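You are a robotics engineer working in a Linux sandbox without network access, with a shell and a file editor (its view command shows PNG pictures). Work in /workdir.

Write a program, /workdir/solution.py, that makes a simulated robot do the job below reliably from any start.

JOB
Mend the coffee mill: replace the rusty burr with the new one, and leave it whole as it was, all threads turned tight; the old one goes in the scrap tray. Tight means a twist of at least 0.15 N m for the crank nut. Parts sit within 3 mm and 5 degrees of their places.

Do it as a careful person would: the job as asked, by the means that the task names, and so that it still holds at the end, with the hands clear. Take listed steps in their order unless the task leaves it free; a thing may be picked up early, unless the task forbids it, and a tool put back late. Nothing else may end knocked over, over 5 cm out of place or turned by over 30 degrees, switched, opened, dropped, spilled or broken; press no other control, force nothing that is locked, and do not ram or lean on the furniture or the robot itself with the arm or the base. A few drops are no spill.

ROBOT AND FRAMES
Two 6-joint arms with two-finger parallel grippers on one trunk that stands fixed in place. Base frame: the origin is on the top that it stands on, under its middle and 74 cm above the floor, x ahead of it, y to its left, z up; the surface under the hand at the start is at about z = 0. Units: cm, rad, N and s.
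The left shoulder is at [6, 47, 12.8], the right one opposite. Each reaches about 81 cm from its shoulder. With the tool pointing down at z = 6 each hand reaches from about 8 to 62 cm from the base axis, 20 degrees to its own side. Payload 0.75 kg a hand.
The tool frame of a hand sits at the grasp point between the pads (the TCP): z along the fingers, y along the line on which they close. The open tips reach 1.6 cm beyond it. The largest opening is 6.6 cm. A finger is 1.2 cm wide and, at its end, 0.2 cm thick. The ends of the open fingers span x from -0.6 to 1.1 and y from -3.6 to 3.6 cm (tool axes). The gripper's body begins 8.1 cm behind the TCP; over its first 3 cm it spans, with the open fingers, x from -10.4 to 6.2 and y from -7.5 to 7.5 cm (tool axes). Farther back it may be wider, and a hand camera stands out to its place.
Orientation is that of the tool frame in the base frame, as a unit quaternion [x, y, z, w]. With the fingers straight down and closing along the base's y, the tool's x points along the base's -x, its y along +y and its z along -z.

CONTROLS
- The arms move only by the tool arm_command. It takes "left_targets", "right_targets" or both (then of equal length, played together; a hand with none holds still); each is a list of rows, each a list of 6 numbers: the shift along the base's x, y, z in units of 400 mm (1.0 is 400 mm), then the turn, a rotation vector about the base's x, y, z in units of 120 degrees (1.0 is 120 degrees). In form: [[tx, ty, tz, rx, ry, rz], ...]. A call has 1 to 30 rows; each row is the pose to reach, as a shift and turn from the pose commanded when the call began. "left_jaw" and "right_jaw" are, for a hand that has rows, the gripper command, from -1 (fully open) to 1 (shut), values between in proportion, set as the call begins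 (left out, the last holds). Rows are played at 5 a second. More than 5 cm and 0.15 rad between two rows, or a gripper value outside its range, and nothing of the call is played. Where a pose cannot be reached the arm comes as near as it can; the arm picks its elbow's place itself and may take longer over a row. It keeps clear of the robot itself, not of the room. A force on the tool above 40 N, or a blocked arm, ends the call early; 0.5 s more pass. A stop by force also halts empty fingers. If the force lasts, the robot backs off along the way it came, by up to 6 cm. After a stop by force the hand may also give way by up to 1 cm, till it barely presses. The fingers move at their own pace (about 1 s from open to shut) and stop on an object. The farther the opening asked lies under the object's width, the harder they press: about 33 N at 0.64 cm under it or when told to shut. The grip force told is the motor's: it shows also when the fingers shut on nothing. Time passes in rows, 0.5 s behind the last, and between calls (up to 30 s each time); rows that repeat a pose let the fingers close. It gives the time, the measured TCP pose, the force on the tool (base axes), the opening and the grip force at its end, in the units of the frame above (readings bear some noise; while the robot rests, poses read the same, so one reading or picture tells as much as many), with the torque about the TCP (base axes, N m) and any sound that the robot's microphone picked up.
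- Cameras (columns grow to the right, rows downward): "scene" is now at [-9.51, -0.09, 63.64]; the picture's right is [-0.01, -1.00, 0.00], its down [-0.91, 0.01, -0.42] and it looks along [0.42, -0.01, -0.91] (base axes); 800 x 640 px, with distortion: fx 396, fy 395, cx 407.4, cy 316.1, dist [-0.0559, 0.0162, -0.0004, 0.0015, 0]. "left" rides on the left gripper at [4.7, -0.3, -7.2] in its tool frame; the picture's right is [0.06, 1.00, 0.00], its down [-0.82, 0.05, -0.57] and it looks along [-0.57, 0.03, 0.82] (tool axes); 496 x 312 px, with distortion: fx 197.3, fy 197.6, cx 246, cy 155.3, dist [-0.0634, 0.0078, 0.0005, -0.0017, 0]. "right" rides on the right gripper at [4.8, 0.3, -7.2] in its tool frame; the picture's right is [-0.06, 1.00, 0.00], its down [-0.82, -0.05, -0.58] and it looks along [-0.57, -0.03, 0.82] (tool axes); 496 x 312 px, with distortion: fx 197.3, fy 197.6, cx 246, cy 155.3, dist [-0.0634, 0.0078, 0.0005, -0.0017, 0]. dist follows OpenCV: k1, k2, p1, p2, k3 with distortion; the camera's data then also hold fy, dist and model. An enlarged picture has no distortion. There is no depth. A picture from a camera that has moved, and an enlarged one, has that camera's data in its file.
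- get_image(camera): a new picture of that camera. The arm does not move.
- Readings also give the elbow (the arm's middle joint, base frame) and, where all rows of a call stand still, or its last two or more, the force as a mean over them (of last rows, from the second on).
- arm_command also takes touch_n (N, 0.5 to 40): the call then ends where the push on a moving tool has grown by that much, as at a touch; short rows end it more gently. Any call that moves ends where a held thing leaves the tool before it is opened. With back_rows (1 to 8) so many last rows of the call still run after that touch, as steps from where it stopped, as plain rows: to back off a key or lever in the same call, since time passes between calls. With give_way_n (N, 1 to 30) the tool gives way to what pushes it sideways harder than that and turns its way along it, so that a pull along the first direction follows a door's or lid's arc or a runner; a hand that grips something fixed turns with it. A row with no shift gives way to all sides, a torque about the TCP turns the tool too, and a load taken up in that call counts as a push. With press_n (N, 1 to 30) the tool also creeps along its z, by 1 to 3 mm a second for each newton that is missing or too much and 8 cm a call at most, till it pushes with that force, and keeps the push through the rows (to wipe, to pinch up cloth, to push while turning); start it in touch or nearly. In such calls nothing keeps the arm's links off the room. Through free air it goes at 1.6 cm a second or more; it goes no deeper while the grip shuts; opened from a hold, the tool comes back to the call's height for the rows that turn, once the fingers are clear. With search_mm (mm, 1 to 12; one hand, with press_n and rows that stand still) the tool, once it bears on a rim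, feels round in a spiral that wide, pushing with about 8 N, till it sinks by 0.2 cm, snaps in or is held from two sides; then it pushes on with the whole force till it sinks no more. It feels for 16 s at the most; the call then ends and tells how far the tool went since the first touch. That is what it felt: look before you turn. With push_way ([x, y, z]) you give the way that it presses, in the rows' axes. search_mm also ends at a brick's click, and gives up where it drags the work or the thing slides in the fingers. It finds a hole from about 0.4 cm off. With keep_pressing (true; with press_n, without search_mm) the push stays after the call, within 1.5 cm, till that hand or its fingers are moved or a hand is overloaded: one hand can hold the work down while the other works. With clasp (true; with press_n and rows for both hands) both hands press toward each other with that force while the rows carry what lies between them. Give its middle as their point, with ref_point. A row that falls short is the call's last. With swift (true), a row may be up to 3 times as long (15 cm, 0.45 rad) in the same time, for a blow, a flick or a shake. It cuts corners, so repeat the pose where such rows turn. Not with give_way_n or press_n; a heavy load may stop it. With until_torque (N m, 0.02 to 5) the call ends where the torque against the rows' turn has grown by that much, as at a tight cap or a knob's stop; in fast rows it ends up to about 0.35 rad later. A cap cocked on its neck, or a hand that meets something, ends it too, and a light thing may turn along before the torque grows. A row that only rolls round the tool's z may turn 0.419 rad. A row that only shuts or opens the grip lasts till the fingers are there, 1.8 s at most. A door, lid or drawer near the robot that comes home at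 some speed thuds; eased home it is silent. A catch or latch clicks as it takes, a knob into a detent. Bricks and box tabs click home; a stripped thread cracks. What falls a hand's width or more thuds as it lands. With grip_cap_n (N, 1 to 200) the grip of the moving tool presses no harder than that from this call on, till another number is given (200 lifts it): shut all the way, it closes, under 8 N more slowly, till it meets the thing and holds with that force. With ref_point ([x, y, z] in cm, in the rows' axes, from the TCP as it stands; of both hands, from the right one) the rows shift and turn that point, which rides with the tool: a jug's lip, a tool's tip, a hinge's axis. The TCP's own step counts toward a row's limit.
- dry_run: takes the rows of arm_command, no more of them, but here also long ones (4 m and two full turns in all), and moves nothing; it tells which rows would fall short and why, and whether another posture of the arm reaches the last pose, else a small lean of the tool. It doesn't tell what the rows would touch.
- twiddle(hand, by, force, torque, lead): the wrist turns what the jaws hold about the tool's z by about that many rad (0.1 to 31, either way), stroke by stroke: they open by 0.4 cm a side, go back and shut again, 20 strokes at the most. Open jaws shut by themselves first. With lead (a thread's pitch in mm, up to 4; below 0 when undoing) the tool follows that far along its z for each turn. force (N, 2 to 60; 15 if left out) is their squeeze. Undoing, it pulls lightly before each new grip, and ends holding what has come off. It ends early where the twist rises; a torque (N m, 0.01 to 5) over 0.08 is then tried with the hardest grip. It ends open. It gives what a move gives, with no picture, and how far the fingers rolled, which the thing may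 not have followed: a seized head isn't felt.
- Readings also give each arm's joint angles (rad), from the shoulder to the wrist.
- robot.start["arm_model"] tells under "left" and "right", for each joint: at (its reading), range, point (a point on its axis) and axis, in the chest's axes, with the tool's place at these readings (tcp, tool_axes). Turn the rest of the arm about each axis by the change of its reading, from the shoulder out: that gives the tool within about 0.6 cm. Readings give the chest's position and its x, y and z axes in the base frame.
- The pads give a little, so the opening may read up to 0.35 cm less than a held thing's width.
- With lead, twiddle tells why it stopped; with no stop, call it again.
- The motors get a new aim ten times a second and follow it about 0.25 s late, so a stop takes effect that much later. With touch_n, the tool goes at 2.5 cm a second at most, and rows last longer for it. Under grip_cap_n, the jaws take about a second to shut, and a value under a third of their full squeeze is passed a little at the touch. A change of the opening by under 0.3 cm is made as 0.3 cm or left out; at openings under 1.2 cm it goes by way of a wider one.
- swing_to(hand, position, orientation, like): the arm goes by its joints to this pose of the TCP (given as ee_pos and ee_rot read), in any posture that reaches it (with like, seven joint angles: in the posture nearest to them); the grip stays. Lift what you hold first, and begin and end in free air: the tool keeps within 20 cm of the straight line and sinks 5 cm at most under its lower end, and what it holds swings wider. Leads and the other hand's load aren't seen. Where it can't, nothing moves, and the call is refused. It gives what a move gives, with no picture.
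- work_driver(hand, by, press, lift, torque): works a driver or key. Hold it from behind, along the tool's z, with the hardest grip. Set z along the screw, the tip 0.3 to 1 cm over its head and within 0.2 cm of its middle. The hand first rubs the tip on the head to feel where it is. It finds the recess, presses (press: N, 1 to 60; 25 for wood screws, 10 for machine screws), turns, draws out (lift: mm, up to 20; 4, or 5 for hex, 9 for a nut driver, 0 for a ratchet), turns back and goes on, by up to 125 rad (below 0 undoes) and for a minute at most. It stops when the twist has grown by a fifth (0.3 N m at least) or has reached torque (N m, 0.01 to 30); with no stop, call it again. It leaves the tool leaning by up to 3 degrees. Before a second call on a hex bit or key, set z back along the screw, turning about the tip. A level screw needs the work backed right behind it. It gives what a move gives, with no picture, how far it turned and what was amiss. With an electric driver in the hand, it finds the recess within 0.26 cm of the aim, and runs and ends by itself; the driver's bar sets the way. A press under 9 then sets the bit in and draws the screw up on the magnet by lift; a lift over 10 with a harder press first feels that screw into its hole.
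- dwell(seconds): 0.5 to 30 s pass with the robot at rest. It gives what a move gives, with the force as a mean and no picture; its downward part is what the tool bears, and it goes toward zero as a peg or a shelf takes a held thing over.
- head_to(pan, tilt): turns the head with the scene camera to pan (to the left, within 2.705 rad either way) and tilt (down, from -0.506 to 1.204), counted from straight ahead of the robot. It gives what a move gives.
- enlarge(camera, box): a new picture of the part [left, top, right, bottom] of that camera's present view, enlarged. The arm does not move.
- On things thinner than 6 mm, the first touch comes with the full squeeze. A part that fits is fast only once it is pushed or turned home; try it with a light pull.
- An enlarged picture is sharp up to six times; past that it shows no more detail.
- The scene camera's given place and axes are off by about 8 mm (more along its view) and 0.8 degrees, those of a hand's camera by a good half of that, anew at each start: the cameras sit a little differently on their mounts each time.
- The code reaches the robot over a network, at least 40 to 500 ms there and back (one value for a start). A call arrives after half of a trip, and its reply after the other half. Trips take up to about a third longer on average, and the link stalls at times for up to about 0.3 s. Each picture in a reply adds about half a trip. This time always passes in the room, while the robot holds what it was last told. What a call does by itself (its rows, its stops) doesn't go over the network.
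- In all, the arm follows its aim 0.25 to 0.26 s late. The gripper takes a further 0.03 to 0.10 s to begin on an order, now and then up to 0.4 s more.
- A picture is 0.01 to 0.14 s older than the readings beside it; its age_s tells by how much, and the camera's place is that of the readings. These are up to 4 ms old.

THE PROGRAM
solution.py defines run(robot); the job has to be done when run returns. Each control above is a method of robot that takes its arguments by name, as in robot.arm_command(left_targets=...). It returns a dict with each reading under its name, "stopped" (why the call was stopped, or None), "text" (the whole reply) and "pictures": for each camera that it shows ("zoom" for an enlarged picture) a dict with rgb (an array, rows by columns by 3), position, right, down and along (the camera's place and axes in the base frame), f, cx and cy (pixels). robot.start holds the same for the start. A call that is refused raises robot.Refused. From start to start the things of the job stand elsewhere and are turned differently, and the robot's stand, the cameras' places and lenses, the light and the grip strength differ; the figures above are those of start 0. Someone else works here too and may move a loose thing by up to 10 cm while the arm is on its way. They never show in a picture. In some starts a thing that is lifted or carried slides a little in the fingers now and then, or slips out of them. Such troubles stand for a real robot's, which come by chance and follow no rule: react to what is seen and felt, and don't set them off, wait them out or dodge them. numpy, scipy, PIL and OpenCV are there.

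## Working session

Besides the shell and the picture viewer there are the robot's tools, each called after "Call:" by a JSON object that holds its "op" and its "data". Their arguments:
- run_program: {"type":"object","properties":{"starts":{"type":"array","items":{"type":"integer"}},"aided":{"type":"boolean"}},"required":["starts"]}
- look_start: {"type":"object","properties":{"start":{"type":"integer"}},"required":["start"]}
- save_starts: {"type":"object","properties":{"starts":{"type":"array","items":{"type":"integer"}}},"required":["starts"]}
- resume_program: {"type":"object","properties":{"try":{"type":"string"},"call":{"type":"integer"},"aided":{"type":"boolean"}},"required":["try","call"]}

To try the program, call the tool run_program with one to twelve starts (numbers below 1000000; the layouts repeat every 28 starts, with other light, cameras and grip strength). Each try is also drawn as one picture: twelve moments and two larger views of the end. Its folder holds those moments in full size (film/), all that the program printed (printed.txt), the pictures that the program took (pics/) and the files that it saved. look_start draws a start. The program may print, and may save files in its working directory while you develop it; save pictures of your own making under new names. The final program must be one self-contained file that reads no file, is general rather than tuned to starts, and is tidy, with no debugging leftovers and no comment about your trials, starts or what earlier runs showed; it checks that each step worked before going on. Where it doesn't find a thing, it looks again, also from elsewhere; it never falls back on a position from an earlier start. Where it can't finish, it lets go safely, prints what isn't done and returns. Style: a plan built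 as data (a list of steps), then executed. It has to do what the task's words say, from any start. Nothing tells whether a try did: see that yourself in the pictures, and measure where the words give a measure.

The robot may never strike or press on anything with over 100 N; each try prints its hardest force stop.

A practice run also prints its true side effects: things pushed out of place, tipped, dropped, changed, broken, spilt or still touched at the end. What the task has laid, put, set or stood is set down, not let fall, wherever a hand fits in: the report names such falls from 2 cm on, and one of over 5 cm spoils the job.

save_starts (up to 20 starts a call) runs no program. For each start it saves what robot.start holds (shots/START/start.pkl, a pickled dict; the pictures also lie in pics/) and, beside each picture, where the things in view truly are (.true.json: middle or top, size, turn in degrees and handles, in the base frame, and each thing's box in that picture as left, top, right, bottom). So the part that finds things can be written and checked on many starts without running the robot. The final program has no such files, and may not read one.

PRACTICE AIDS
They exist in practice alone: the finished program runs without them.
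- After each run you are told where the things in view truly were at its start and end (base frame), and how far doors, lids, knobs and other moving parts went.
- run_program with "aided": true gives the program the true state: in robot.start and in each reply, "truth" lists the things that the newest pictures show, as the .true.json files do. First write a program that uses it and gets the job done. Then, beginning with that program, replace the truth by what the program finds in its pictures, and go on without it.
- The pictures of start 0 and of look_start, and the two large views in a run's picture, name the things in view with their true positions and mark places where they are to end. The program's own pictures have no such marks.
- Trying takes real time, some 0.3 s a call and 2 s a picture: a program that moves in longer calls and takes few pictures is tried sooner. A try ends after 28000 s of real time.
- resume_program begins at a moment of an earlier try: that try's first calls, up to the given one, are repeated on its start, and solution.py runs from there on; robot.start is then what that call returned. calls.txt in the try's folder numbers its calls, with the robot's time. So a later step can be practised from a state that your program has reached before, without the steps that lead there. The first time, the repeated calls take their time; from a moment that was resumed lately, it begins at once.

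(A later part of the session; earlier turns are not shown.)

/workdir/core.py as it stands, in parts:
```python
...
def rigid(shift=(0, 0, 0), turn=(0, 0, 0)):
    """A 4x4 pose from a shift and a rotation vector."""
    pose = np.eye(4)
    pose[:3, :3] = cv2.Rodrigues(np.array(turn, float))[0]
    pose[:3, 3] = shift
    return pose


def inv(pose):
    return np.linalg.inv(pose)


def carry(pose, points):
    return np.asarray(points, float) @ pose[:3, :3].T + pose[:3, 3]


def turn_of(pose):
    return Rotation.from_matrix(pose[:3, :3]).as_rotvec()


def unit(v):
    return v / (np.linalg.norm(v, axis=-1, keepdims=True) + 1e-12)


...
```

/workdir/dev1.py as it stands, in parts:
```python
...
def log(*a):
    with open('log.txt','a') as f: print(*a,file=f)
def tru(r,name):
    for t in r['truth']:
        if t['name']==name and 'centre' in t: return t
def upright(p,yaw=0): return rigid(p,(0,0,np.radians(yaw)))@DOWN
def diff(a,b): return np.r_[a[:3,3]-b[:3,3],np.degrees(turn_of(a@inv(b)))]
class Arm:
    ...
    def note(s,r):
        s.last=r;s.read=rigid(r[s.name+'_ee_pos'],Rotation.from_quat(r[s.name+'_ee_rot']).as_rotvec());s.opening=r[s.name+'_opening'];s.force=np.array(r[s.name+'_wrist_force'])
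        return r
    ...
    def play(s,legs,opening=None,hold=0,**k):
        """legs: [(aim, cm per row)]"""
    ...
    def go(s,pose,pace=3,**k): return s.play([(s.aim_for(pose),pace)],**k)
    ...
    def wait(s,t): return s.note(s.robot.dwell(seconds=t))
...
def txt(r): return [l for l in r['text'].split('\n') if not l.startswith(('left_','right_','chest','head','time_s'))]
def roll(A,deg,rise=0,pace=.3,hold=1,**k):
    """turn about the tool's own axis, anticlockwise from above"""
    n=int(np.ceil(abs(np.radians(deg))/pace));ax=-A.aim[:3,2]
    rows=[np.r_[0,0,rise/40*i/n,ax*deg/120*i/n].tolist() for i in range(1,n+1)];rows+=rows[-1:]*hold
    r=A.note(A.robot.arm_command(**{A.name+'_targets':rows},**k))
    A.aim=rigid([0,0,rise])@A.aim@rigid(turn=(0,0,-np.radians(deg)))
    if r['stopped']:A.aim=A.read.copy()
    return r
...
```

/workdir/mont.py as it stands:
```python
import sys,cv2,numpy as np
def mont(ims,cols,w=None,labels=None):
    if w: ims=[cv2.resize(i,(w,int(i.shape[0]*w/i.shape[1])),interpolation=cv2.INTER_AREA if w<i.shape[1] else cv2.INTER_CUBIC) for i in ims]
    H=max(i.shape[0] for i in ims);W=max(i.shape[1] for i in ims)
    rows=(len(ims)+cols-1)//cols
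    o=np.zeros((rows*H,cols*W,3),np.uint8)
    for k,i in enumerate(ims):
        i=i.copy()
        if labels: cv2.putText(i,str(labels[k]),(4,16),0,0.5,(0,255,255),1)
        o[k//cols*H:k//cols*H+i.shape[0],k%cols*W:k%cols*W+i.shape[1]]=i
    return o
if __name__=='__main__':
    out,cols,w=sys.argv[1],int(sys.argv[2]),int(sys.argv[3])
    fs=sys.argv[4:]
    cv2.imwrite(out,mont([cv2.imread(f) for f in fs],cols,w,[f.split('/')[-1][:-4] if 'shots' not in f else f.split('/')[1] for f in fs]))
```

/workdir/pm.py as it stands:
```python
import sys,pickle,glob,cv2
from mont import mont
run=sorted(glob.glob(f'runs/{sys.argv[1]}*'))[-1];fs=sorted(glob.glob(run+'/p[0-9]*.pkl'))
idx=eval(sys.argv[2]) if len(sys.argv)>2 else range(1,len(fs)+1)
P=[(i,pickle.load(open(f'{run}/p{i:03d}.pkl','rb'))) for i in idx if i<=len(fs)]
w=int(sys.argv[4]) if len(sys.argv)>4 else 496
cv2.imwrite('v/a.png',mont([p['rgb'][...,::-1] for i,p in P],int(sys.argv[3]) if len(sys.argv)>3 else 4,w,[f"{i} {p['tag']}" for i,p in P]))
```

```bash
cd /workdir && python pm.py 011 '[1,2,3,4,5,6,7,8,9,10,27,28,29,30,31,32]' 4 496 && cat runs/011_start0/log.txt | cut -c1-220 | head -60
```

```text
  sight  change [ 0.02  0.34 -0.27  0.6  -2.27  2.79] share 0.79
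  sight  change [ 0.04  0.    0.07 -0.01  0.53  0.1 ] share 0.72
  sight  change [-0.05 -0.19 -0.11 -0.02  0.    0.01] share 0.71
  sight yaw-60 change [ 0.1   0.21  0.02 -0.75 -0.4  -0.12] share 0.86
  sight yaw30 change [-0.16 -0.23 -0.03  0.68  0.12  0.13] share 0.83
  sight yaw120 change [ 0.08  0.12  0.04 -0.78  0.08 -0.07] share 0.83
  sight yaw180 change [-0.01 -0.   -0.01 -0.11 -0.35  0.13] share 0.77
  sight  change [-0.11  0.14  0.01  0.05  0.   -0.01] share 0.57
above r t=50.7 p=[14.53 -4.98 19.96] err=[ 0.03  0.02 -0.04  0.16  0.23 -0.37] F=[ 2.8 14.8  4.3] T=[-0.3   0.11  0.  ] o=3.61 g=0.1 
at r t=52.8 p=[14.61 -4.94 18.15] err=[ 0.11  0.06  0.25  0.73  0.06 -0.52] F=[ 3.1 11.6  4.2] T=[-0.26  0.12  0.  ] o=3.61 g=0.0 
grip r t=54.6 p=[14.68 -4.91 18.12] err=[ 0.18  0.09  0.22  0.77 -0.1  -0.36] F=[ 2.8 10.   3.4] T=[-0.25 -0.03 -0.06] o=2.4 g=22.2 
turn r t=58.3 p=[14.79 -5.21 18.38] err=[   0.29   -0.21    0.48   -1.48    1.14 -120.8 ] F=[ -1.9  -9.7 -12.1] T=[ 0.31  0.06 -0.05] o=2.33 g=20.3 
["right joints allow a turn about the tool's z of: [4.712, -1.222]"]
   TRUTH crank nut [14.5, -5.3, 16.9] [2.6, 2.6, 1.7] yaw -25.0 tilt 1 [16.1, 17.8]
back r t=63.4 p=[14.64 -5.23 17.98] err=[ 0.14 -0.23  0.08  0.2   0.08  0.04] F=[-0.3 -2.5 -4.8] T=[0.08 0.   0.  ] o=3.63 g=0.1 
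   TRUTH crank nut [14.5, -5.0, 16.8] [2.6, 2.6, 1.7] yaw -24.0 tilt 0 [16.0, 17.7]
grip r t=65.7 p=[14.87 -5.23 18.03] err=[ 0.37 -0.23  0.13  0.24 -0.34 -0.21] F=[ 0.3 -5.3 -6.5] T=[ 0.22 -0.12  0.01] o=2.35 g=20.2 
turn r t=69.4 p=[14.34 -5.31 18.26] err=[  -0.16   -0.31    0.36   -1.92    1.2  -120.12] F=[ -0.6  -4.8 -10.3] T=[ 0.09  0.1  -0.04] o=2.35 g=20.4 
["right joints allow a turn about the tool's z of: [4.712, -1.222]"]
   TRUTH crank nut [14.5, -5.4, 17.0] [2.6, 2.6, 1.7] yaw -158.0 tilt 1 [16.2, 17.9]
back r t=74.3 p=[14.67 -5.31 18.1 ] err=[ 0.17 -0.31  0.2   0.3   0.02  0.14] F=[ 0.9  0.9 -3. ] T=[0.   0.07 0.03] o=3.54 g=0.0 
   TRUTH crank nut [14.5, -5.0, 16.9] [2.6, 2.6, 1.7] yaw 175.0 tilt 0 [16.0, 17.7]
grip r t=76.6 p=[14.9  -5.29 18.15] err=[ 0.4  -0.29  0.25  0.35 -0.39 -0.21] F=[ 1.2 -0.1 -1.7] T=[ 0.04 -0.07  0.04] o=2.46 g=22.9 
turn r t=80.8 p=[14.51 -5.26 18.37] err=[   0.01   -0.26    0.47   -2.05    0.97 -120.47] F=[ -2.4  -7.  -13.8] T=[ 0.29  0.15 -0.03] o=2.33 g=25.8 
["right joints allow a turn about the tool's z of: [4.712, -1.222]"]
   TRUTH crank nut [14.5, -5.4, 17.1] [2.6, 2.6, 1.7] yaw 67.0 tilt 1 [16.2, 18.0]
back r t=85.8 p=[14.61 -5.24 18.18] err=[ 0.11 -0.24  0.28  0.3   0.02  0.05] F=[-0.5 -3.6 -5.6] T=[0.14 0.   0.01] o=3.63 g=0.1 
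   TRUTH crank nut [14.5, -5.0, 17.0] [2.6, 2.6, 1.7] yaw 67.0 tilt 0 [16.1, 17.8]
grip r t=87.9 p=[14.86 -5.24 18.25] err=[ 0.36 -0.24  0.35  0.29 -0.49 -0.21] F=[ 0.5 -4.8 -4.5] T=[ 0.24 -0.07  0.05] o=2.35 g=20.1 
turn r t=91.5 p=[14.32 -5.24 18.47] err=[  -0.18   -0.24    0.57   -2.12    0.84 -120.12] F=[ -4.5 -11.2 -15.2] T=[ 0.37 -0.05 -0.07] o=2.35 g=20.4 
["right joints allow a turn about the tool's z of: [4.712, -1.222]"]
   TRUTH crank nut [14.5, -5.4, 17.2] [2.6, 2.6, 1.7] yaw -68.0 tilt 1 [16.3, 18.1]
back r t=96.6 p=[14.57 -5.27 18.32] err=[ 0.07 -0.27  0.42  0.3   0.02  0.14] F=[-0.2 -5.5 -6.3] T=[0.3  0.02 0.02] o=3.54 g=0.0 
   TRUTH crank nut [14.5, -5.0, 17.1] [2.6, 2.6, 1.7] yaw -68.0 tilt 0 [16.2, 17.9]
grip r t=98.9 p=[14.85 -5.25 18.41] err=[ 0.35 -0.25  0.51  0.34 -0.39 -0.11] F=[ 0.5 -4.3 -1.6] T=[ 0.14 -0.07  0.04] o=2.42 g=22.2 
turn r t=102.6 p=[14.28 -5.28 18.63] err=[  -0.22   -0.28    0.73   -2.04    1.27 -120.  ] F=[ -3.1  -9.6 -13.4] T=[ 0.23  0.12 -0.08] o=2.35 g=20.0 
["right joints allow a turn about the tool's z of: [4.712, -1.222]"]
   TRUTH crank nut [14.4, -5.4, 17.2] [2.6, 2.6, 1.7] yaw 157.0 tilt 1 [16.4, 18.1]
back r t=107.6 p=[14.65 -5.33 18.42] err=[ 0.15 -0.33  0.52  0.2   0.08  0.04] F=[-0.8 -4.1 -5.4] T=[ 0.12 -0.04  0.02] o=3.54 g=0.1 
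   TRUTH crank nut [14.4, -5.1, 17.1] [2.6, 2.6, 1.7] yaw 157.0 tilt 0 [16.3, 18.0]
grip r t=109.8 p=[14.79 -5.33 18.44] err=[ 0.29 -0.33  0.54  0.3  -0.23 -0.21] F=[-1.4 -5.8 -3.5] T=[ 0.16 -0.1   0.02] o=2.44 g=22.7 
turn r t=113.5 p=[13.99 -5.57 18.6 ] err=[  -0.51   -0.57    0.7    -3.19    0.31 -120.01] F=[ -6.5 -14.5 -11.9] T=[ 0.13  0.25 -0.07] o=2.35 g=19.4 
["right joints allow a turn about the tool's z of: [4.712, -1.222]"]
   TRUTH crank nut [14.1, -5.7, 17.2] [2.6, 2.6, 1.7] yaw 22.0 tilt 0 [16.4, 18.1]
back r t=118.4 p=[14.63 -5.31 18.42] err=[ 0.13 -0.31  0.52  0.05  0.03  0.04] F=[ 0.  -2.5 -4.5] T=[0.09 0.05 0.01] o=3.54 g=0.0 
   TRUTH crank nut [14.1, -5.8, 17.2] [2.6, 2.6, 1.7] yaw -26.0 tilt 0 [16.3, 18.0]
grip r t=120.8 p=[14.11 -5.32 18.46] err=[-0.39 -0.32  0.56 -0.04  0.6   0.39] F=[-2.   3.3 -0.2] T=[-0.33  0.12  0.  ] o=2.33 g=22.6 
turn r t=124.5 p=[14.71 -5.61 18.6 ] err=[   0.21   -0.61    0.7    -2.27   -0.02 -120.59] F=[ -3.5 -18.3 -10.5] T=[ 0.18  0.09 -0.07] o=2.33 g=22.7 
["right joints allow a turn about the tool's z of: [4.712, -1.222]"]
   TRUTH crank nut [14.1, -5.8, 17.3] [2.6, 2.6, 1.7] yaw -161.0 tilt 0 [16.4, 18.1]
back r t=129.4 p=[14.64 -5.3  18.64] err=[ 0.14 -0.3   0.74  0.3   0.02  0.14] F=[-0.6 -6.4 -6.1] T=[0.3  0.06 0.03] o=3.63 g=0.1 
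   TRUTH crank nut [14.1, -5.8, 17.3] [2.6, 2.6, 1.7] yaw 168.0 tilt 0 [16.4, 18.1]
grip r t=131.7 p=[14.03 -5.28 18.69] err=[-0.47 -0.28  0.79  0.21  0.59  0.55] F=[-4.9 -7.7 -4.6] T=[0.11 0.05 0.02] o=2.33 g=21.0 
turn r t=135.3 p=[14.98 -5.52 18.85] err=[   0.48   -0.52    0.95   -1.7     0.16 -120.94] F=[ -0.4 -12.6 -12.9] T=[ 0.12  0.01 -0.07] o=2.27 g=19.0 
["right joints allow a turn about the tool's z of: [4.712, -1.222]"]
   TRUTH crank nut [14.0, -5.7, 17.3] [2.6, 2.6, 1.7] yaw 30.0 tilt 0 [16.5, 18.2]
back r t=140.3 p=[14.58 -5.32 18.8 ] err=[ 0.08 -0.32  0.9   0.19 -0.18  0.04] F=[-0.4 -6.8 -5.9] T=[ 0.21  0.01 -0.01] o=3.56 g=0.0 
   TRUTH crank nut [14.0, -5.7, 17.3] [2.6, 2.6, 1.7] yaw -14.0 tilt 0 [16.5, 18.2]
grip r t=142.4 p=[13.98 -5.26 18.83] err=[-0.52 -0.26  0.93  0.21  0.59  0.3 ] F=[-3.3 -2.7 -0.1] T=[0.06 0.13 0.01] o=2.33 g=22.6 
turn r t=146.0 p=[14.63 -5.54 18.94] err=[   0.13   -0.54    1.04   -2.14    0.22 -120.48] F=[ -2.1 -15.1 -15.1] T=[ 0.32  0.03 -0.08] o=2.33 g=21.5 
```

View /workdir/v/a.png

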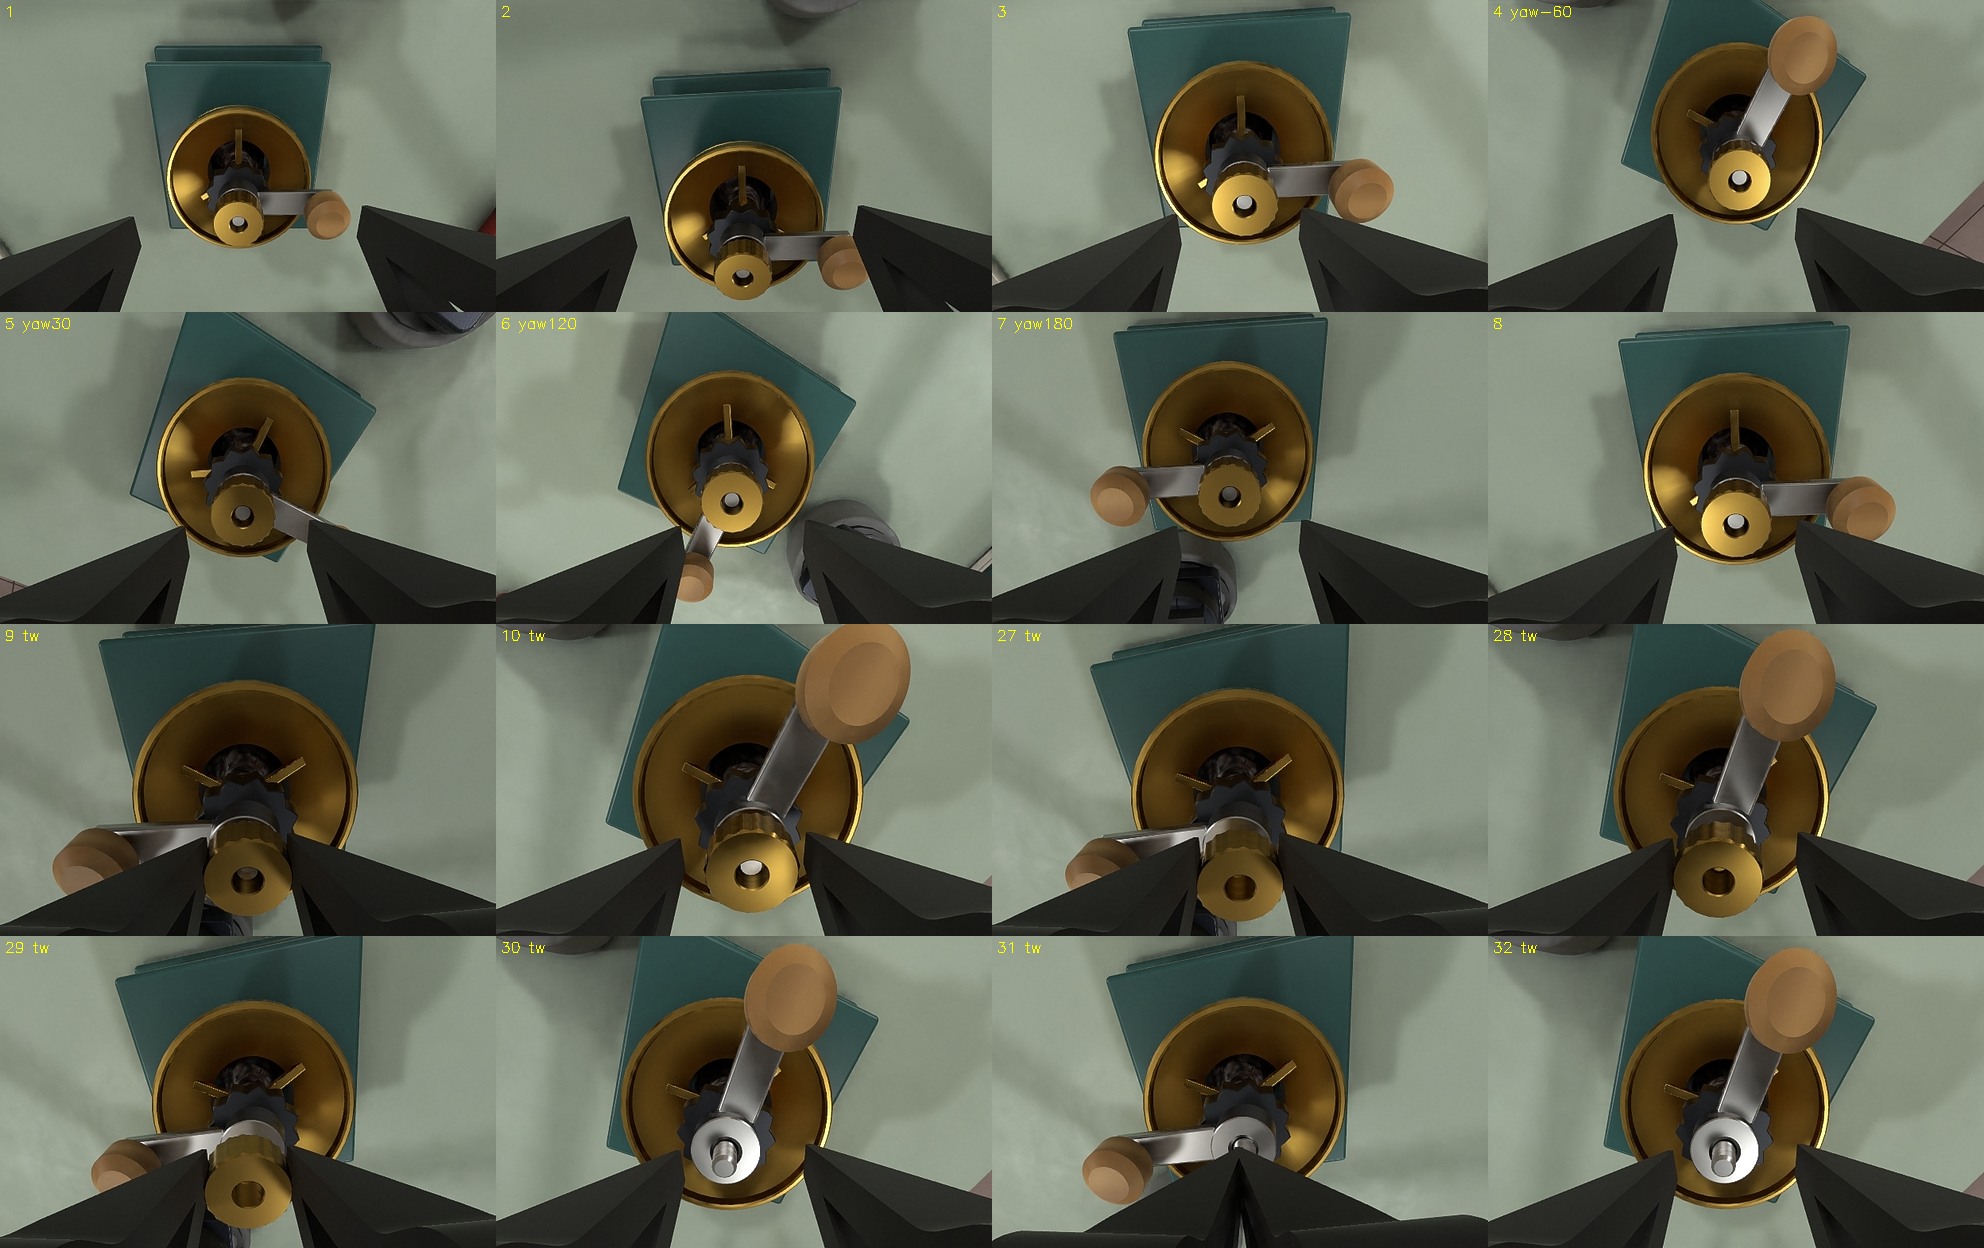

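```bash
cd /workdir && python -c "
import pickle,numpy as np
s=pickle.load(open('shots/0/start.pkl','rb'))
print(s.keys())
for k,v in s.items():
    if k not in('pictures','truth','text','arm_model'): print(k,v)
print(s['arm_model']['right']); print(s['arm_model'].keys())
print({k:v for k,v in s['pictures']['right'].items() if k!='rgb'})
p=pickle.load(open('runs/011_start0/p003.pkl','rb'));print({k:v for k,v in p.items() if k in('position','right','down','along','f','cx','cy','age_s')})
"
```

```text
dict_keys(['stopped', 'text', 'time_s', 'left_ee_pos', 'left_ee_rot', 'left_wrist_force', 'left_torque', 'left_opening', 'left_gripper_force', 'left_joint angles', 'left_elbow', 'right_ee_pos', 'right_ee_rot', 'right_wrist_force', 'right_torque', 'right_opening', 'right_gripper_force', 'right_joint angles', 'right_elbow', 'chest position', 'chest axes', 'head pan, tilt', 'pictures', 'arm_model'])
stopped None
time_s 0.0
left_ee_pos [26.06, 12.8, 30.53]
left_ee_rot [0.0, 1.0, 0.004, -0.003]
left_wrist_force [-0.3, -1.3, 0.2]
left_torque [0.05, 0.02, 0.0]
left_opening 6.6
left_gripper_force 0.0
left_joint angles [1.04, 0.183, 0.0, 1.073, 0.002, 1.895, 1.038]
left_elbow [11.71, 37.2, 41.2]
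right_ee_pos [26.7, -11.4, 30.48]
right_ee_rot [0.0, 1.0, -0.004, -0.003]
right_wrist_force [0.0, -0.2, 0.2]
right_torque [-0.04, 0.04, 0.01]
right_opening 6.6
right_gripper_force 0.1
right_joint angles [1.044, 0.248, 0.0, 0.981, 0.002, 1.923, 1.042]
right_elbow [12.6, -35.6, 40.4]
chest position [-0.0, 0.0, 12.79]
chest axes [[1.0, -0.0004, 0.0], [0.0004, 1.0, 0.0], [0.0, 0.0, 1.0]]
head pan, tilt [-0.014, 1.138]
{'at': [1.04318, 0.24819, 0.0, 0.98175, 0.00175, 1.92335, 1.04214], 'range': [[-3.05433, 3.05433], [-1.81514, 1.22173], [0.0, 0.0], [0.03491, 3.10669], [-3.05433, 3.05433], [-1.8326, 2.19911], [-3.05433, 3.05433]], 'point': [[6.0, -47.0, -4.8], [6.0, -47.0, 0.0], [6.0, -47.0, 0.0], [12.62, -35.64, 27.62], [22.11, -19.36, 34.31], [26.85, -11.21, 37.65], [26.77, -11.31, 27.18]], 'axis': [[0.0, 0.0, 1.0], [-0.864, 0.5034, 0.0], [0.0, 0.0, 0.0], [-0.864, 0.5034, 0.0], [0.4744, 0.8143, 0.3343], [-0.8643, 0.5029, 0.0017], [-0.0073, -0.0093, -0.9999]], 'slides': [False, False, False, False, False, False, False], 'tcp': [26.71, -11.4, 17.68], 'tool_axes': [[-1.0, -0.0009, 0.0065], [-0.0009, 1.0, -0.0093], [-0.0065, -0.0093, -0.9999]]}
dict_keys(['left', 'right'])
{'position': array([ 21.86, -11.03,  37.61]), 'right': array([ 0.0591,  0.9982, -0.009 ]), 'down': array([ 0.8199, -0.0433,  0.5709]), 'along': array([ 0.5695, -0.0411, -0.8209]), 'f': 197.3, 'cx': 246.0, 'cy': 155.3, 'fy': 197.6, 'dist': array([-0.0634,  0.0078,  0.0005, -0.0017,  0.    ]), 'model': 'radial', 'age_s': 0.027}
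{'position': array([ 9.48, -4.99, 29.52]), 'right': array([ 0.1102,  0.9938, -0.0102]), 'down': array([ 0.8274, -0.0861,  0.5549]), 'along': array([ 0.5506, -0.0695, -0.8318]), 'f': 329.2, 'cx': 242.5, 'cy': 279.3, 'age_s': 0.018}
```

```bash
cd /workdir && cat > kin.py <<'EOF'


JOINTS = [0, 1, 3, 4, 5, 6]


def jacobian(model, angles):
    """How the TCP shifts (cm) and turns (rad) for one rad of each joint."""
    pose, axes, points = np.eye(4), [], []
    for i in JOINTS:
        axis, point = unit(np.array(model["axis"][i])), np.array(model["point"][i])
        axes.append(pose[:3, :3] @ axis)
        points.append(carry(pose, point))
        pose = pose @ rigid(point, axis * (angles[i] - model["at"][i])) @ rigid(-point)
    return np.vstack([np.cross(axes, carry(pose, model["tcp"]) - points).T, np.transpose(axes)])


def gap(a, b):
    """The shift and the turn that take pose b to pose a."""
    return np.r_[a[:3, 3] - b[:3, 3], turn_of(a @ inv(b))]


def moved(pose, step):
    out = rigid(turn=step[3:]) @ pose
    out[:3, 3] = pose[:3, 3] + step[:3]
    return out
EOF
cat core.py models.py kin.py dev1.py - > solution.py <<'EOF'
def run(robot):
    m=np.array(tru(robot.start,'coffee mill')['centre'])*[1,1,0]
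    for name in ('right','left'):
        A=Arm(robot,name);M=robot.start['arm_model'][name]
        O=Arm(robot,'left' if name=='right' else 'right');O.go(upright([22,30*O.side,28]))
        A.aim=A.read.copy() if name=='right' else keep
        keep=O.aim
        J=lambda:jacobian(M,A.last[name+'_joint angles'])
        def lag(t): log(f"{t:10s} t={A.last['time_s']:6.1f}",'lag mrad',np.round(1000*np.linalg.solve(J(),gap(A.aim,A.read)),1),'q',np.array(A.last[name+'_joint angles'])[JOINTS]*1000,'F',A.force)
        for P in (upright(m+[0,0,23]),upright(m+[0,0,23],150*-A.side),upright(m+[0,16*A.side,8])):
            if P[2,3]<10: A.go(upright(m+[0,16*A.side,23]))
            A.go(P);log(name,P[:3,3]);lag('arrive')
            d=np.array([.025,.025,.025,.06,.06,.06])
            for sg in (1,-1,1,-1):
                A.play([(moved(P,J()@(-sg*d)),1)],hold=1);A.play([(P,1)],hold=0);lag(f'sg{sg}')
                A.wait(.5);lag(' .5');A.wait(2);lag(' 2.5')
            if P[2,3]>10 and abs(P[0,0]+1)<.01:
                for k in range(1,11):
                    A.play([(moved(P,J()@(np.array([.002,.002,.003,.005,.005,.005])*k)),1)],hold=1);lag(f'step{k}')
        A.go(upright([22,30*A.side,28]))
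EOF
```

```text
(no output)
```

Call:
{"op": "run_program", "data": {"starts": [8,11], "aided": true}}

```text
start 8: the program ran to its end; ended at 218 s after 128 calls; force stops 0; side effects: none; picture: runs/012_start8/film.png
truly, at the start (base frame, cm): coffee mill middle [19.5, 0.0, 8.6], turned 90.0 degrees; new burr middle [35.3, -37.5, 1.5], turned -159.0 degrees; bean hopper middle [19.5, 0.0, 10.1], turned 90.0 degrees; setting ring middle [19.5, 0.0, 14.0], turned 90.0 degrees; mill crank middle [19.5, 2.2, 16.0], turned 90.0 degrees; crank nut middle [19.5, 0.0, 16.7], turned 90.0 degrees; rusty burr middle [19.5, 0.0, 8.8], turned 90.0 degrees; scrap tray top [33.1, 29.5, 0.4], turned 81.0 degrees; scrap tray middle [33.1, 29.5, 1.3], turned 81.0 degrees; spares tray middle [21.3, -30.2, 0.8], turned 84.0 degrees
truly, at the end (base frame, cm): coffee mill middle [19.5, 0.0, 8.6], turned 90.0 degrees; new burr middle [35.3, -37.5, 1.5], turned -159.0 degrees; bean hopper middle [19.5, 0.0, 10.1], turned 90.0 degrees; setting ring middle [19.5, 0.0, 14.0], turned 90.0 degrees; mill crank middle [19.5, 2.2, 16.0], turned 90.0 degrees; crank nut middle [19.5, 0.0, 16.7], turned 90.0 degrees; rusty burr middle [19.5, 0.0, 8.8], turned 90.0 degrees; scrap tray top [33.1, 29.5, 0.4], turned 81.0 degrees; scrap tray middle [33.1, 29.5, 1.3], turned 81.0 degrees; spares tray middle [21.3, -30.2, 0.8], turned 84.0 degrees

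start 11: the program ran to its end; ended at 227 s after 128 calls; force stops 0; side effects: none; picture: runs/012_start11/film.png
truly, at the start (base frame, cm): coffee mill middle [19.5, 0.0, 8.6], turned 90.0 degrees; new burr middle [22.3, -41.5, 1.5], turned -150.0 degrees; bean hopper middle [19.5, 0.0, 10.1], turned 90.0 degrees; setting ring middle [19.5, 0.0, 14.0], turned 90.0 degrees; mill crank middle [19.5, 2.2, 16.0], turned 90.0 degrees; crank nut middle [19.5, 0.0, 16.7], turned 90.0 degrees; rusty burr middle [19.5, 0.0, 8.8], turned 90.0 degrees; scrap tray top [33.2, 30.6, 0.4], turned 91.0 degrees; scrap tray middle [33.2, 30.6, 1.3], turned 91.0 degrees; spares tray middle [22.9, -32.2, 0.8], turned 64.0 degrees
truly, at the end (base frame, cm): coffee mill middle [19.5, 0.0, 8.6], turned 90.0 degrees; new burr middle [22.3, -41.5, 1.5], turned -150.0 degrees; bean hopper middle [19.5, 0.0, 10.1], turned 90.0 degrees; spacer sleeve middle [19.5, 0.0, 12.6], turned 90.0 degrees; setting ring middle [19.5, 0.0, 14.0], turned 90.0 degrees; mill crank middle [19.5, 2.2, 16.0], turned 90.0 degrees; crank nut middle [19.5, 0.0, 16.7], turned 90.0 degrees; rusty burr middle [19.5, 0.0, 8.8], turned 90.0 degrees; scrap tray top [33.2, 30.6, 0.4], turned 91.0 degrees; scrap tray middle [33.2, 30.6, 1.3], turned 91.0 degrees; spares tray middle [22.9, -32.2, 0.8], turned 64.0 degrees; coffee mill leaflet middle [-17.2, -5.0, 13.3], turned 93.0 degrees
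```

```bash
cd /workdir && cut -c1-170 runs/012_start8/log.txt | head -53; echo; grep -E "sg|right|left" runs/012_start11/log.txt | cut -c1-90
```

```text
right [19.5  0.  23. ]
arrive     t=   3.1 lag mrad [ 0.6 21.6 -8.9  3.4  4.9 -0.6] q [1290.  480.  853.   -3. 1791. 1290.] F [0.5 2.6 6. ]
sg1        t=   6.2 lag mrad [-0.1 18.2 -5.5  8.6  8.5  5.9] q [1290.  485.  846.   -7. 1789. 1285.] F [0.1 2.2 3.5]
 .5        t=   7.2 lag mrad [ 0.  18.7 -9.3  7.2  9.4  5.7] q [1292.  485.  848.   -7. 1791. 1285.] F [1.1 1.8 4.3]
 2.5       t=   9.8 lag mrad [-0.7 16.7 -8.   8.4  6.2  5.2] q [1292.  485.  850.   -7. 1791. 1285.] F [0.6 0.3 2.1]
sg-1       t=  12.9 lag mrad [ -6.5  -5.8 -20.6   3.1   0.3  -5.9] q [1297.  508.  864.   -2. 1796. 1295.] F [-2.4 -6.6 -5.7]
 .5        t=  14.0 lag mrad [ -5.6  -3.3 -22.8   2.    3.8  -5.2] q [1297.  506.  862.   -2. 1796. 1295.] F [-2.1 -7.2 -4.9]
 2.5       t=  16.6 lag mrad [ -4.3  -2.3 -21.6   0.9   5.5  -4.1] q [1297.  506.  860.   -2. 1796. 1295.] F [-1.8 -4.7 -4.3]
sg1        t=  19.6 lag mrad [ -1.4  -0.4 -13.1  10.1   7.9  -3.3] q [1293.  504.  852.  -10. 1792. 1293.] F [ 0.  -3.5 -3. ]
 .5        t=  20.7 lag mrad [ -1.7   0.4 -14.4  10.1   8.5  -3.7] q [1293.  504.  852.  -10. 1792. 1293.] F [ 0.8  1.4 -0.4]
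 2.5       t=  23.3 lag mrad [ -2.3   0.7 -14.6  10.1   8.4  -2.2] q [1293.  504.  852.  -10. 1792. 1293.] F [1.1 2.1 0.2]
sg-1       t=  26.3 lag mrad [ -6.   -1.4 -26.3   0.    4.9  -6. ] q [1297.  504.  867.    0. 1794. 1295.] F [-1.7 -3.1 -3.1]
 .5        t=  27.4 lag mrad [ -5.5  -1.  -25.9  -0.5   6.   -5.6] q [1297.  504.  866.    0. 1794. 1295.] F [-0.2 -2.3 -2.8]
 2.5       t=  30.0 lag mrad [ -5.5  -2.  -22.1   1.5   3.8  -5.3] q [1297.  504.  864.    0. 1794. 1295.] F [ 0.1 -0.3 -1.8]
step1      t=  31.0 lag mrad [ -2.7   1.9 -21.6   4.5   8.8   0.3] q [1297.  503.  864.    0. 1796. 1295.] F [-0.9 -4.7 -3.9]
step2      t=  32.0 lag mrad [ -1.6   1.1 -13.3   8.    8.9   4.1] q [1297.  503.  864.    3. 1796. 1295.] F [ 3.4 10.7  3.7]
step3      t=  33.0 lag mrad [ -0.2   5.7 -18.2   9.2   9.9  -0.2] q [1297.  503.  867.    7. 1803. 1306.] F [-0.4 -2.  -2. ]
step4      t=  34.0 lag mrad [ -2.2   6.6 -16.4  11.1  12.3   0.1] q [1300.  503.  871.   10. 1805. 1311.] F [2.1 8.4 3.2]
step5      t=  35.0 lag mrad [ -2.2   9.3 -21.6  12.    7.4  -1.6] q [1302.  503.  878.   14. 1815. 1318.] F [ -2.2 -10.4  -6.8]
step6      t=  36.0 lag mrad [ -2.4  11.4 -19.8  12.9  10.7  -1.5] q [1306.  503.  878.   17. 1819. 1321.] F [-0.3 -5.  -2.5]
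step7      t=  37.0 lag mrad [ -0.8  12.8 -14.9   7.7   3.6   2.7] q [1306.  503.  878.   26. 1831. 1325.] F [ -3.  -10.5  -4.7]
step8      t=  38.0 lag mrad [ -3.2  13.7 -11.6  12.9   6.    3.1] q [1311.  504.  878.   26. 1833. 1328.] F [-0.9 -7.1 -3.4]
step9      t=  39.0 lag mrad [ -1.8  17.5 -13.6   8.9  14.3   5.7] q [1311.  504.  878.   35. 1833. 1330.] F [2.1 6.4 4.2]
step10     t=  40.1 lag mrad [ -0.7  17.8 -14.3   6.   13.1  -0.5] q [1312.  504.  885.   42. 1838. 1342.] F [1.9 5.2 5.1]
right [19.5  0.  23. ]
arrive     t=  45.3 lag mrad [  1.6 -20.   42.4 -12.2 -54.5  -6.7] q [ 1290.   524.   799.    12.  1854. -1321.] F [ -5.2 -14.8  -8.7]
sg1        t=  48.3 lag mrad [  7.7 -20.9  55.5 -12.1 -50.9   1.4] q [ 1283.   522.   787.    10.  1848. -1328.] F [3.6 3.8 4.3]
 .5        t=  49.4 lag mrad [  7.6 -20.9  53.7 -12.1 -51.1   1.3] q [ 1285.   524.   789.    10.  1848. -1328.] F [1.8 3.1 4.8]
 2.5       t=  52.0 lag mrad [  6.2 -21.6  52.8 -10.  -51.4  -1.5] q [ 1285.   524.   791.    10.  1848. -1328.] F [0.8 1.3 2.5]
sg-1       t=  55.0 lag mrad [  3.3 -41.4  39.6 -21.8 -56.6  -3.6] q [ 1288.   545.   799.    21.  1857. -1325.] F [-0.8 -4.1 -4.3]
 .5        t=  56.1 lag mrad [  4.1 -42.5  42.7 -21.9 -56.5  -4.7] q [ 1288.   545.   799.    21.  1855. -1326.] F [-0.5 -1.7 -3. ]
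 2.5       t=  58.7 lag mrad [  4.6 -41.8  45.4 -15.4 -55.9  -0.5] q [ 1286.   545.   796.    14.  1855. -1326.] F [-2.8 -9.3 -8.4]
sg1        t=  61.7 lag mrad [  8.1 -35.6  58.3  -9.2 -59.    6.9] q [ 1283.   536.   787.    10.  1854. -1335.] F [2.6 1.5 1. ]
 .5        t=  62.8 lag mrad [  7.4 -34.3  55.7  -9.3 -57.7   6.2] q [ 1283.   536.   787.    10.  1855. -1335.] F [1.  1.6 1.3]
 2.5       t=  65.4 lag mrad [  7.6 -33.7  54.3 -11.3 -57.    5.9] q [ 1283.   536.   787.    10.  1855. -1335.] F [ 0.   0.4 -0.3]
sg-1       t=  68.4 lag mrad [  0.8 -40.8  44.2 -15.8 -61.7  -4.6] q [ 1290.   541.   799.    16.  1857. -1323.] F [-0.4 -3.  -3.5]
 .5        t=  69.5 lag mrad [  1.4 -40.   43.9 -13.8 -58.1  -5.2] q [ 1290.   541.   799.    12.  1855. -1323.] F [-0.7 -0.7 -2.3]
 2.5       t=  72.1 lag mrad [  1.8 -39.4  44.5 -13.8 -57.4  -4.9] q [ 1290.   541.   798.    12.  1855. -1323.] F [-0.2  0.6 -0.9]
right [ 19.5 -16.    8. ]
arrive     t=  78.7 lag mrad [ -2.6  42.1 -14.1   1.4  -5.7   0.8] q [1162.    9. 2037.   -2. 1072. 1159.] F [ 0.5 -0.3  4.3]
sg1        t=  81.8 lag mrad [-1.  35.5 -6.9 10.9 -0.5 -4. ] q [1161.   17. 2028.  -10. 1068. 1162.] F [1.6 0.3 3.5]
 .5        t=  82.8 lag mrad [-2.2 35.2 -8.4 12.  -0.6 -9.7] q [1161.   17. 2030.   -9. 1068. 1166.] F [ 0.8 -0.6  3.3]
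 2.5       t=  85.5 lag mrad [ -2.6  35.  -10.2  10.7  -1.2  -7.6] q [1161.   19. 2032.   -9. 1068. 1166.] F [-0.1 -0.2  3. ]
sg-1       t=  88.5 lag mrad [ -6.3  10.  -25.4   0.3  -6.2 -12.4] q [1168.   42. 2047.    0. 1073. 1173.] F [-2.3 -0.8 -4.9]
 .5        t=  89.6 lag mrad [ -5.1   9.8 -21.6   0.8  -5.3  -5.5] q [1166.   42. 2044.   -2. 1073. 1166.] F [-0.9 -0.9 -4.5]
 2.5       t=  92.2 lag mrad [ -4.7  11.5 -20.2   2.   -5.8  -5.7] q [1166.   42. 2042.   -2. 1073. 1166.] F [ 0.1  2.3 -3.8]
sg1        t=  95.2 lag mrad [-1.8 22.3 -7.9 10.2  0.3 -6.6] q [1162.   30. 2030.  -10. 1066. 1166.] F [2.3 4.5 0.8]
 .5        t=  96.3 lag mrad [-2.7 22.4 -8.7 11.1 -0.8 -7.9] q [1162.   30. 2032.  -10. 1066. 1166.] F [2.4 5.5 1. ]
 2.5       t=  98.9 lag mrad [ -2.6  23.2 -11.6   9.    0.4  -6.9] q [1162.   30. 2033.  -10. 1068. 1166.] F [ 1.1  3.3 -0.1]
sg-1       t= 101.9 lag mrad [ -8.2   8.1 -24.    2.   -9.4 -13.2] q [1168.   45. 2044.    0. 1079. 1171.] F [-2.2 -2.2 -5.4]
 .5        t= 103.0 lag mrad [ -5.5   8.9 -22.1   0.3  -8.3  -9.6] q [1166.   44. 2042.    0. 1079. 1169.] F [-1.9 -1.1 -4. ]
 2.5       t= 105.6 lag mrad [ -6.    9.5 -18.5   2.4 -11.7 -13.2] q [1164.   44. 2040.    0. 1079. 1169.] F [-0.6  0.9 -3.9]
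left [19.5  0.  23. ]

right [19.5  0.  23. ]
sg1        t=   8.9 lag mrad [-1.9 -4.   6.2 12.4 -0.9 -1.1] q [1293.  508.  833.  -12. 18
sg-1       t=  15.8 lag mrad [ -7.9 -34.5   7.1   3.7 -17.2  -9.1] q [1300.  536.  838.   
sg1        t=  22.7 lag mrad [ -1.4 -24.7  17.6  12.4  -6.1   1.3] q [1292.  525.  827.  -
sg-1       t=  30.0 lag mrad [ -6.8 -28.8   4.2   8.3 -12.5  -3.1] q [1299.  532.  836.   
right [19.5  0.  23. ]
sg1        t=  52.6 lag mrad [  4.4 -22.5   9.5  -5.7  -5.1   1. ] q [ 1286.   524.   833.
sg-1       t=  59.4 lag mrad [ -2.6 -29.9  -3.8  -9.5 -10.5  -0.9] q [ 1293.   532.   846.
sg1        t=  66.3 lag mrad [  7.5 -23.5  13.6  -9.8  -6.3   0.6] q [ 1285.   525.   829.
sg-1       t=  73.2 lag mrad [  0.3 -27.9  -7.6 -13.6  -8.7  -2.7] q [ 1292.   532.   846.
right [ 19.5 -16.    8. ]
sg1        t=  86.8 lag mrad [ -5.9   6.9   4.6  15.9  -3.5 -13.3] q [1166.   45. 2016.  -
sg-1       t=  93.7 lag mrad [-11.4 -18.2 -10.8   6.5 -11.9 -16.7] q [1171.   72. 2032.   
sg1        t= 100.5 lag mrad [ -5.2  -5.1   3.8  16.1  -1.5 -12.9] q [1166.   59. 2016.  -
sg-1       t= 107.4 lag mrad [-12.9 -20.4  -8.6  11.7 -12.2 -16.7] q [1171.   73. 2030.  -
left [19.5  0.  23. ]
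sg1        t= 122.0 lag mrad [ -3.4  15.1 -13.5  13.8  16.7   1.5] q [1295.  489.  853.  -
sg-1       t= 128.9 lag mrad [ -8.  -14.3 -16.6   5.6   3.4  -2.9] q [1299.  517.  857.   
sg1        t= 136.1 lag mrad [ -3.4  -8.2 -13.9  11.2  12.8   2.8] q [1295.  511.  855.  -
sg-1       t= 142.9 lag mrad [ -7.  -12.6 -16.4   5.5   1.5  -7.9] q [1299.  515.  859.   
left [19.5  0.  23. ]
sg1        t= 165.4 lag mrad [ 11.3 -22.8  35.1 -18.1 -27.    4.3] q [ 1279.   525.   806.
sg-1       t= 172.2 lag mrad [  6.8 -20.2  18.2 -20.  -36.3  -6.8] q [ 1285.   524.   822.
sg1        t= 179.1 lag mrad [  6.5 -20.8  38.3 -12.  -33.8   2.9] q [ 1285.   524.   803.
sg-1       t= 186.0 lag mrad [  0.9 -21.4  24.7 -18.1 -41.6  -4.2] q [ 1290.   524.   817.
left [19.5 16.   8. ]
sg1        t= 199.6 lag mrad [-5.2 22.3 -3.6 11.7  3.  -8.7] q [1164.   31. 2026.  -10. 10
sg-1       t= 206.6 lag mrad [-12.   -2.5 -17.5   8.5  -9.4 -20.1] q [1171.   54. 2039.   
sg1        t= 213.5 lag mrad [ -6.2   9.4  -7.6  16.    6.2 -12. ] q [1166.   44. 2030.  -
sg-1       t= 220.4 lag mrad [ -9.   -3.4 -17.1   6.7  -9.5 -12.4] q [1168.   56. 2039.   
```

```bash
cd /workdir && python -c "
import pickle,numpy as np
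for i in range(0,28,1):
    s=pickle.load(open(f'shots/{i}/start.pkl','rb'))
    print(i,s['right_ee_pos'],s['right_ee_rot'],s['left_ee_pos'],s['left_ee_rot'],s['right_wrist_force'])
" | head -14
```

```text
0 [26.7, -11.4, 30.48] [0.0, 1.0, -0.004, -0.003] [26.06, 12.8, 30.53] [0.0, 1.0, 0.004, -0.003] [0.0, -0.2, 0.2]
1 [26.32, -12.28, 30.51] [0.0, 1.0, -0.005, -0.003] [26.91, 10.86, 30.47] [0.001, 1.0, 0.006, -0.003] [-0.6, 0.4, 0.2]
2 [30.1, -47.01, 32.6] [-0.001, 1.0, -0.001, -0.005] [35.81, 41.54, 30.65] [0.001, 1.0, 0.001, -0.004] [0.5, -0.5, 0.8]
3 [30.04, -46.99, 32.6] [0.002, 1.0, 0.001, -0.004] [27.41, 31.67, 35.22] [0.0, 1.0, 0.003, -0.003] [0.2, -0.8, 0.1]
4 [30.05, -47.01, 32.61] [0.001, 1.0, -0.001, -0.004] [34.32, 39.6, 30.64] [0.001, 1.0, 0.001, -0.004] [-0.1, 0.4, 0.2]
5 [30.04, -47.02, 32.63] [-0.001, 1.0, -0.001, -0.003] [30.07, 18.87, 30.6] [0.0, 1.0, 0.004, -0.003] [0.4, -0.8, 0.3]
6 [26.99, -10.59, 30.5] [-0.001, 1.0, -0.005, -0.002] [26.65, 11.51, 30.62] [0.001, 1.0, 0.004, -0.004] [0.9, 0.4, 0.2]
7 [30.07, -47.0, 32.69] [-0.001, 1.0, -0.001, -0.003] [31.2, 37.56, 30.64] [0.0, 1.0, 0.002, -0.004] [0.0, -0.4, 0.3]
8 [28.01, -7.68, 30.48] [0.0, 1.0, -0.005, -0.003] [27.37, 22.55, 30.58] [0.0, 1.0, 0.003, -0.003] [0.4, 1.0, 0.6]
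9 [30.08, -47.02, 32.63] [-0.001, 1.0, -0.001, -0.003] [27.95, 31.23, 36.58] [0.0, 1.0, 0.003, -0.003] [-0.7, 0.0, 0.3]
10 [30.09, -47.02, 32.59] [0.002, 1.0, -0.001, -0.003] [29.2, 20.06, 33.99] [0.001, 1.0, 0.004, -0.003] [-0.7, 0.2, 0.0]
11 [30.05, -47.0, 32.62] [0.0, 1.0, -0.001, -0.003] [29.29, 20.04, 30.62] [0.0, 1.0, 0.003, -0.003] [-0.4, 0.5, 1.2]
12 [30.04, -47.0, 32.61] [-0.001, 1.0, -0.001, -0.004] [25.52, 33.24, 37.72] [-0.001, 1.0, 0.003, -0.003] [-0.4, -1.2, 0.0]
13 [30.06, -47.02, 32.61] [0.002, 1.0, -0.001, -0.003] [28.65, 35.49, 36.05] [0.0, 1.0, 0.002, -0.003] [-0.2, -0.2, 0.0]
```

```bash
cd /workdir && cat core.py models.py kin.py dev1.py - > solution.py <<'EOF'
def run(robot):
    m=np.array(tru(robot.start,'coffee mill')['centre'])*[1,1,0]
    name='right'
    A=Arm(robot,name);M=robot.start['arm_model'][name]
    A.aim=upright(A.read[:3,3])
    O=Arm(robot,'left');O.go(upright([22,30*O.side,28]))
    J=lambda:jacobian(M,A.last[name+'_joint angles'])
    def lag(t): log(f"{t:10s} t={A.last['time_s']:6.1f}",'gap',diff(A.read,A.aim),'q',np.array(A.last[name+'_joint angles'])[JOINTS]*1000,'F',A.force)
    P=upright(m+[0,0,22],-60)
    A.go(P);lag('arrive')
    def rolls():
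        for i in range(4): roll(A,60);lag('roll')
        roll(A,-240);lag('back')
    rolls()
    log(txt(robot.dry_run(right_targets=[[0,0,0,0,0,0]])))
    log(txt(robot.dry_run(right_targets=[[0,0,1,0,0,0]])))
    r=A.note(robot.swing_to(hand=name,position=P[:3,3].tolist(),orientation=Rotation.from_matrix(P[:3,:3]).as_quat().tolist(),like=A.last[name+'_joint angles']));log(txt(r));A.aim=P;lag('swing')
    rolls()
    for n in (2,4,8):
      for k in range(3):
        A.play([(rigid([0,0,3])@P,1)],hold=1);lag('up')
        A.play([(P,3/n)],hold=1);lag(f'down{n}')
    r=A.note(robot.twiddle(hand=name,by=-3,force=5));log(txt(r));lag('tw')
EOF
```

```text
(no output)
```

Call:
{"op": "run_program", "data": {"starts": [8], "aided": true}}

```text
start 8: the program ran to its end; ended at 60 s after 34 calls; force stops 0; side effects: none; picture: runs/013_start8/film.png
truly, at the start (base frame, cm): coffee mill middle [19.5, 0.0, 8.6], turned 90.0 degrees; new burr middle [35.3, -37.5, 1.5], turned -159.0 degrees; bean hopper middle [19.5, 0.0, 10.1], turned 90.0 degrees; setting ring middle [19.5, 0.0, 14.0], turned 90.0 degrees; mill crank middle [19.5, 2.2, 16.0], turned 90.0 degrees; crank nut middle [19.5, 0.0, 16.7], turned 90.0 degrees; rusty burr middle [19.5, 0.0, 8.8], turned 90.0 degrees; scrap tray top [33.1, 29.5, 0.4], turned 81.0 degrees; scrap tray middle [33.1, 29.5, 1.3], turned 81.0 degrees; spares tray middle [21.3, -30.2, 0.8], turned 84.0 degrees
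truly, at the end (base frame, cm): coffee mill middle [19.5, 0.0, 8.6], turned 90.0 degrees; new burr middle [35.3, -37.5, 1.5], turned -159.0 degrees; bean hopper middle [19.5, 0.0, 10.1], turned 90.0 degrees; setting ring middle [19.5, 0.0, 14.0], turned 90.0 degrees; mill crank middle [19.5, 2.2, 16.0], turned 90.0 degrees; crank nut middle [19.5, 0.0, 16.7], turned 90.0 degrees; rusty burr middle [19.5, 0.0, 8.8], turned 90.0 degrees; scrap tray top [33.1, 29.5, 0.4], turned 81.0 degrees; scrap tray middle [33.1, 29.5, 1.3], turned 81.0 degrees; spares tray middle [21.3, -30.2, 0.8], turned 84.0 degrees; coffee mill leaflet middle [-19.5, -8.4, 13.3], turned 80.0 degrees
```

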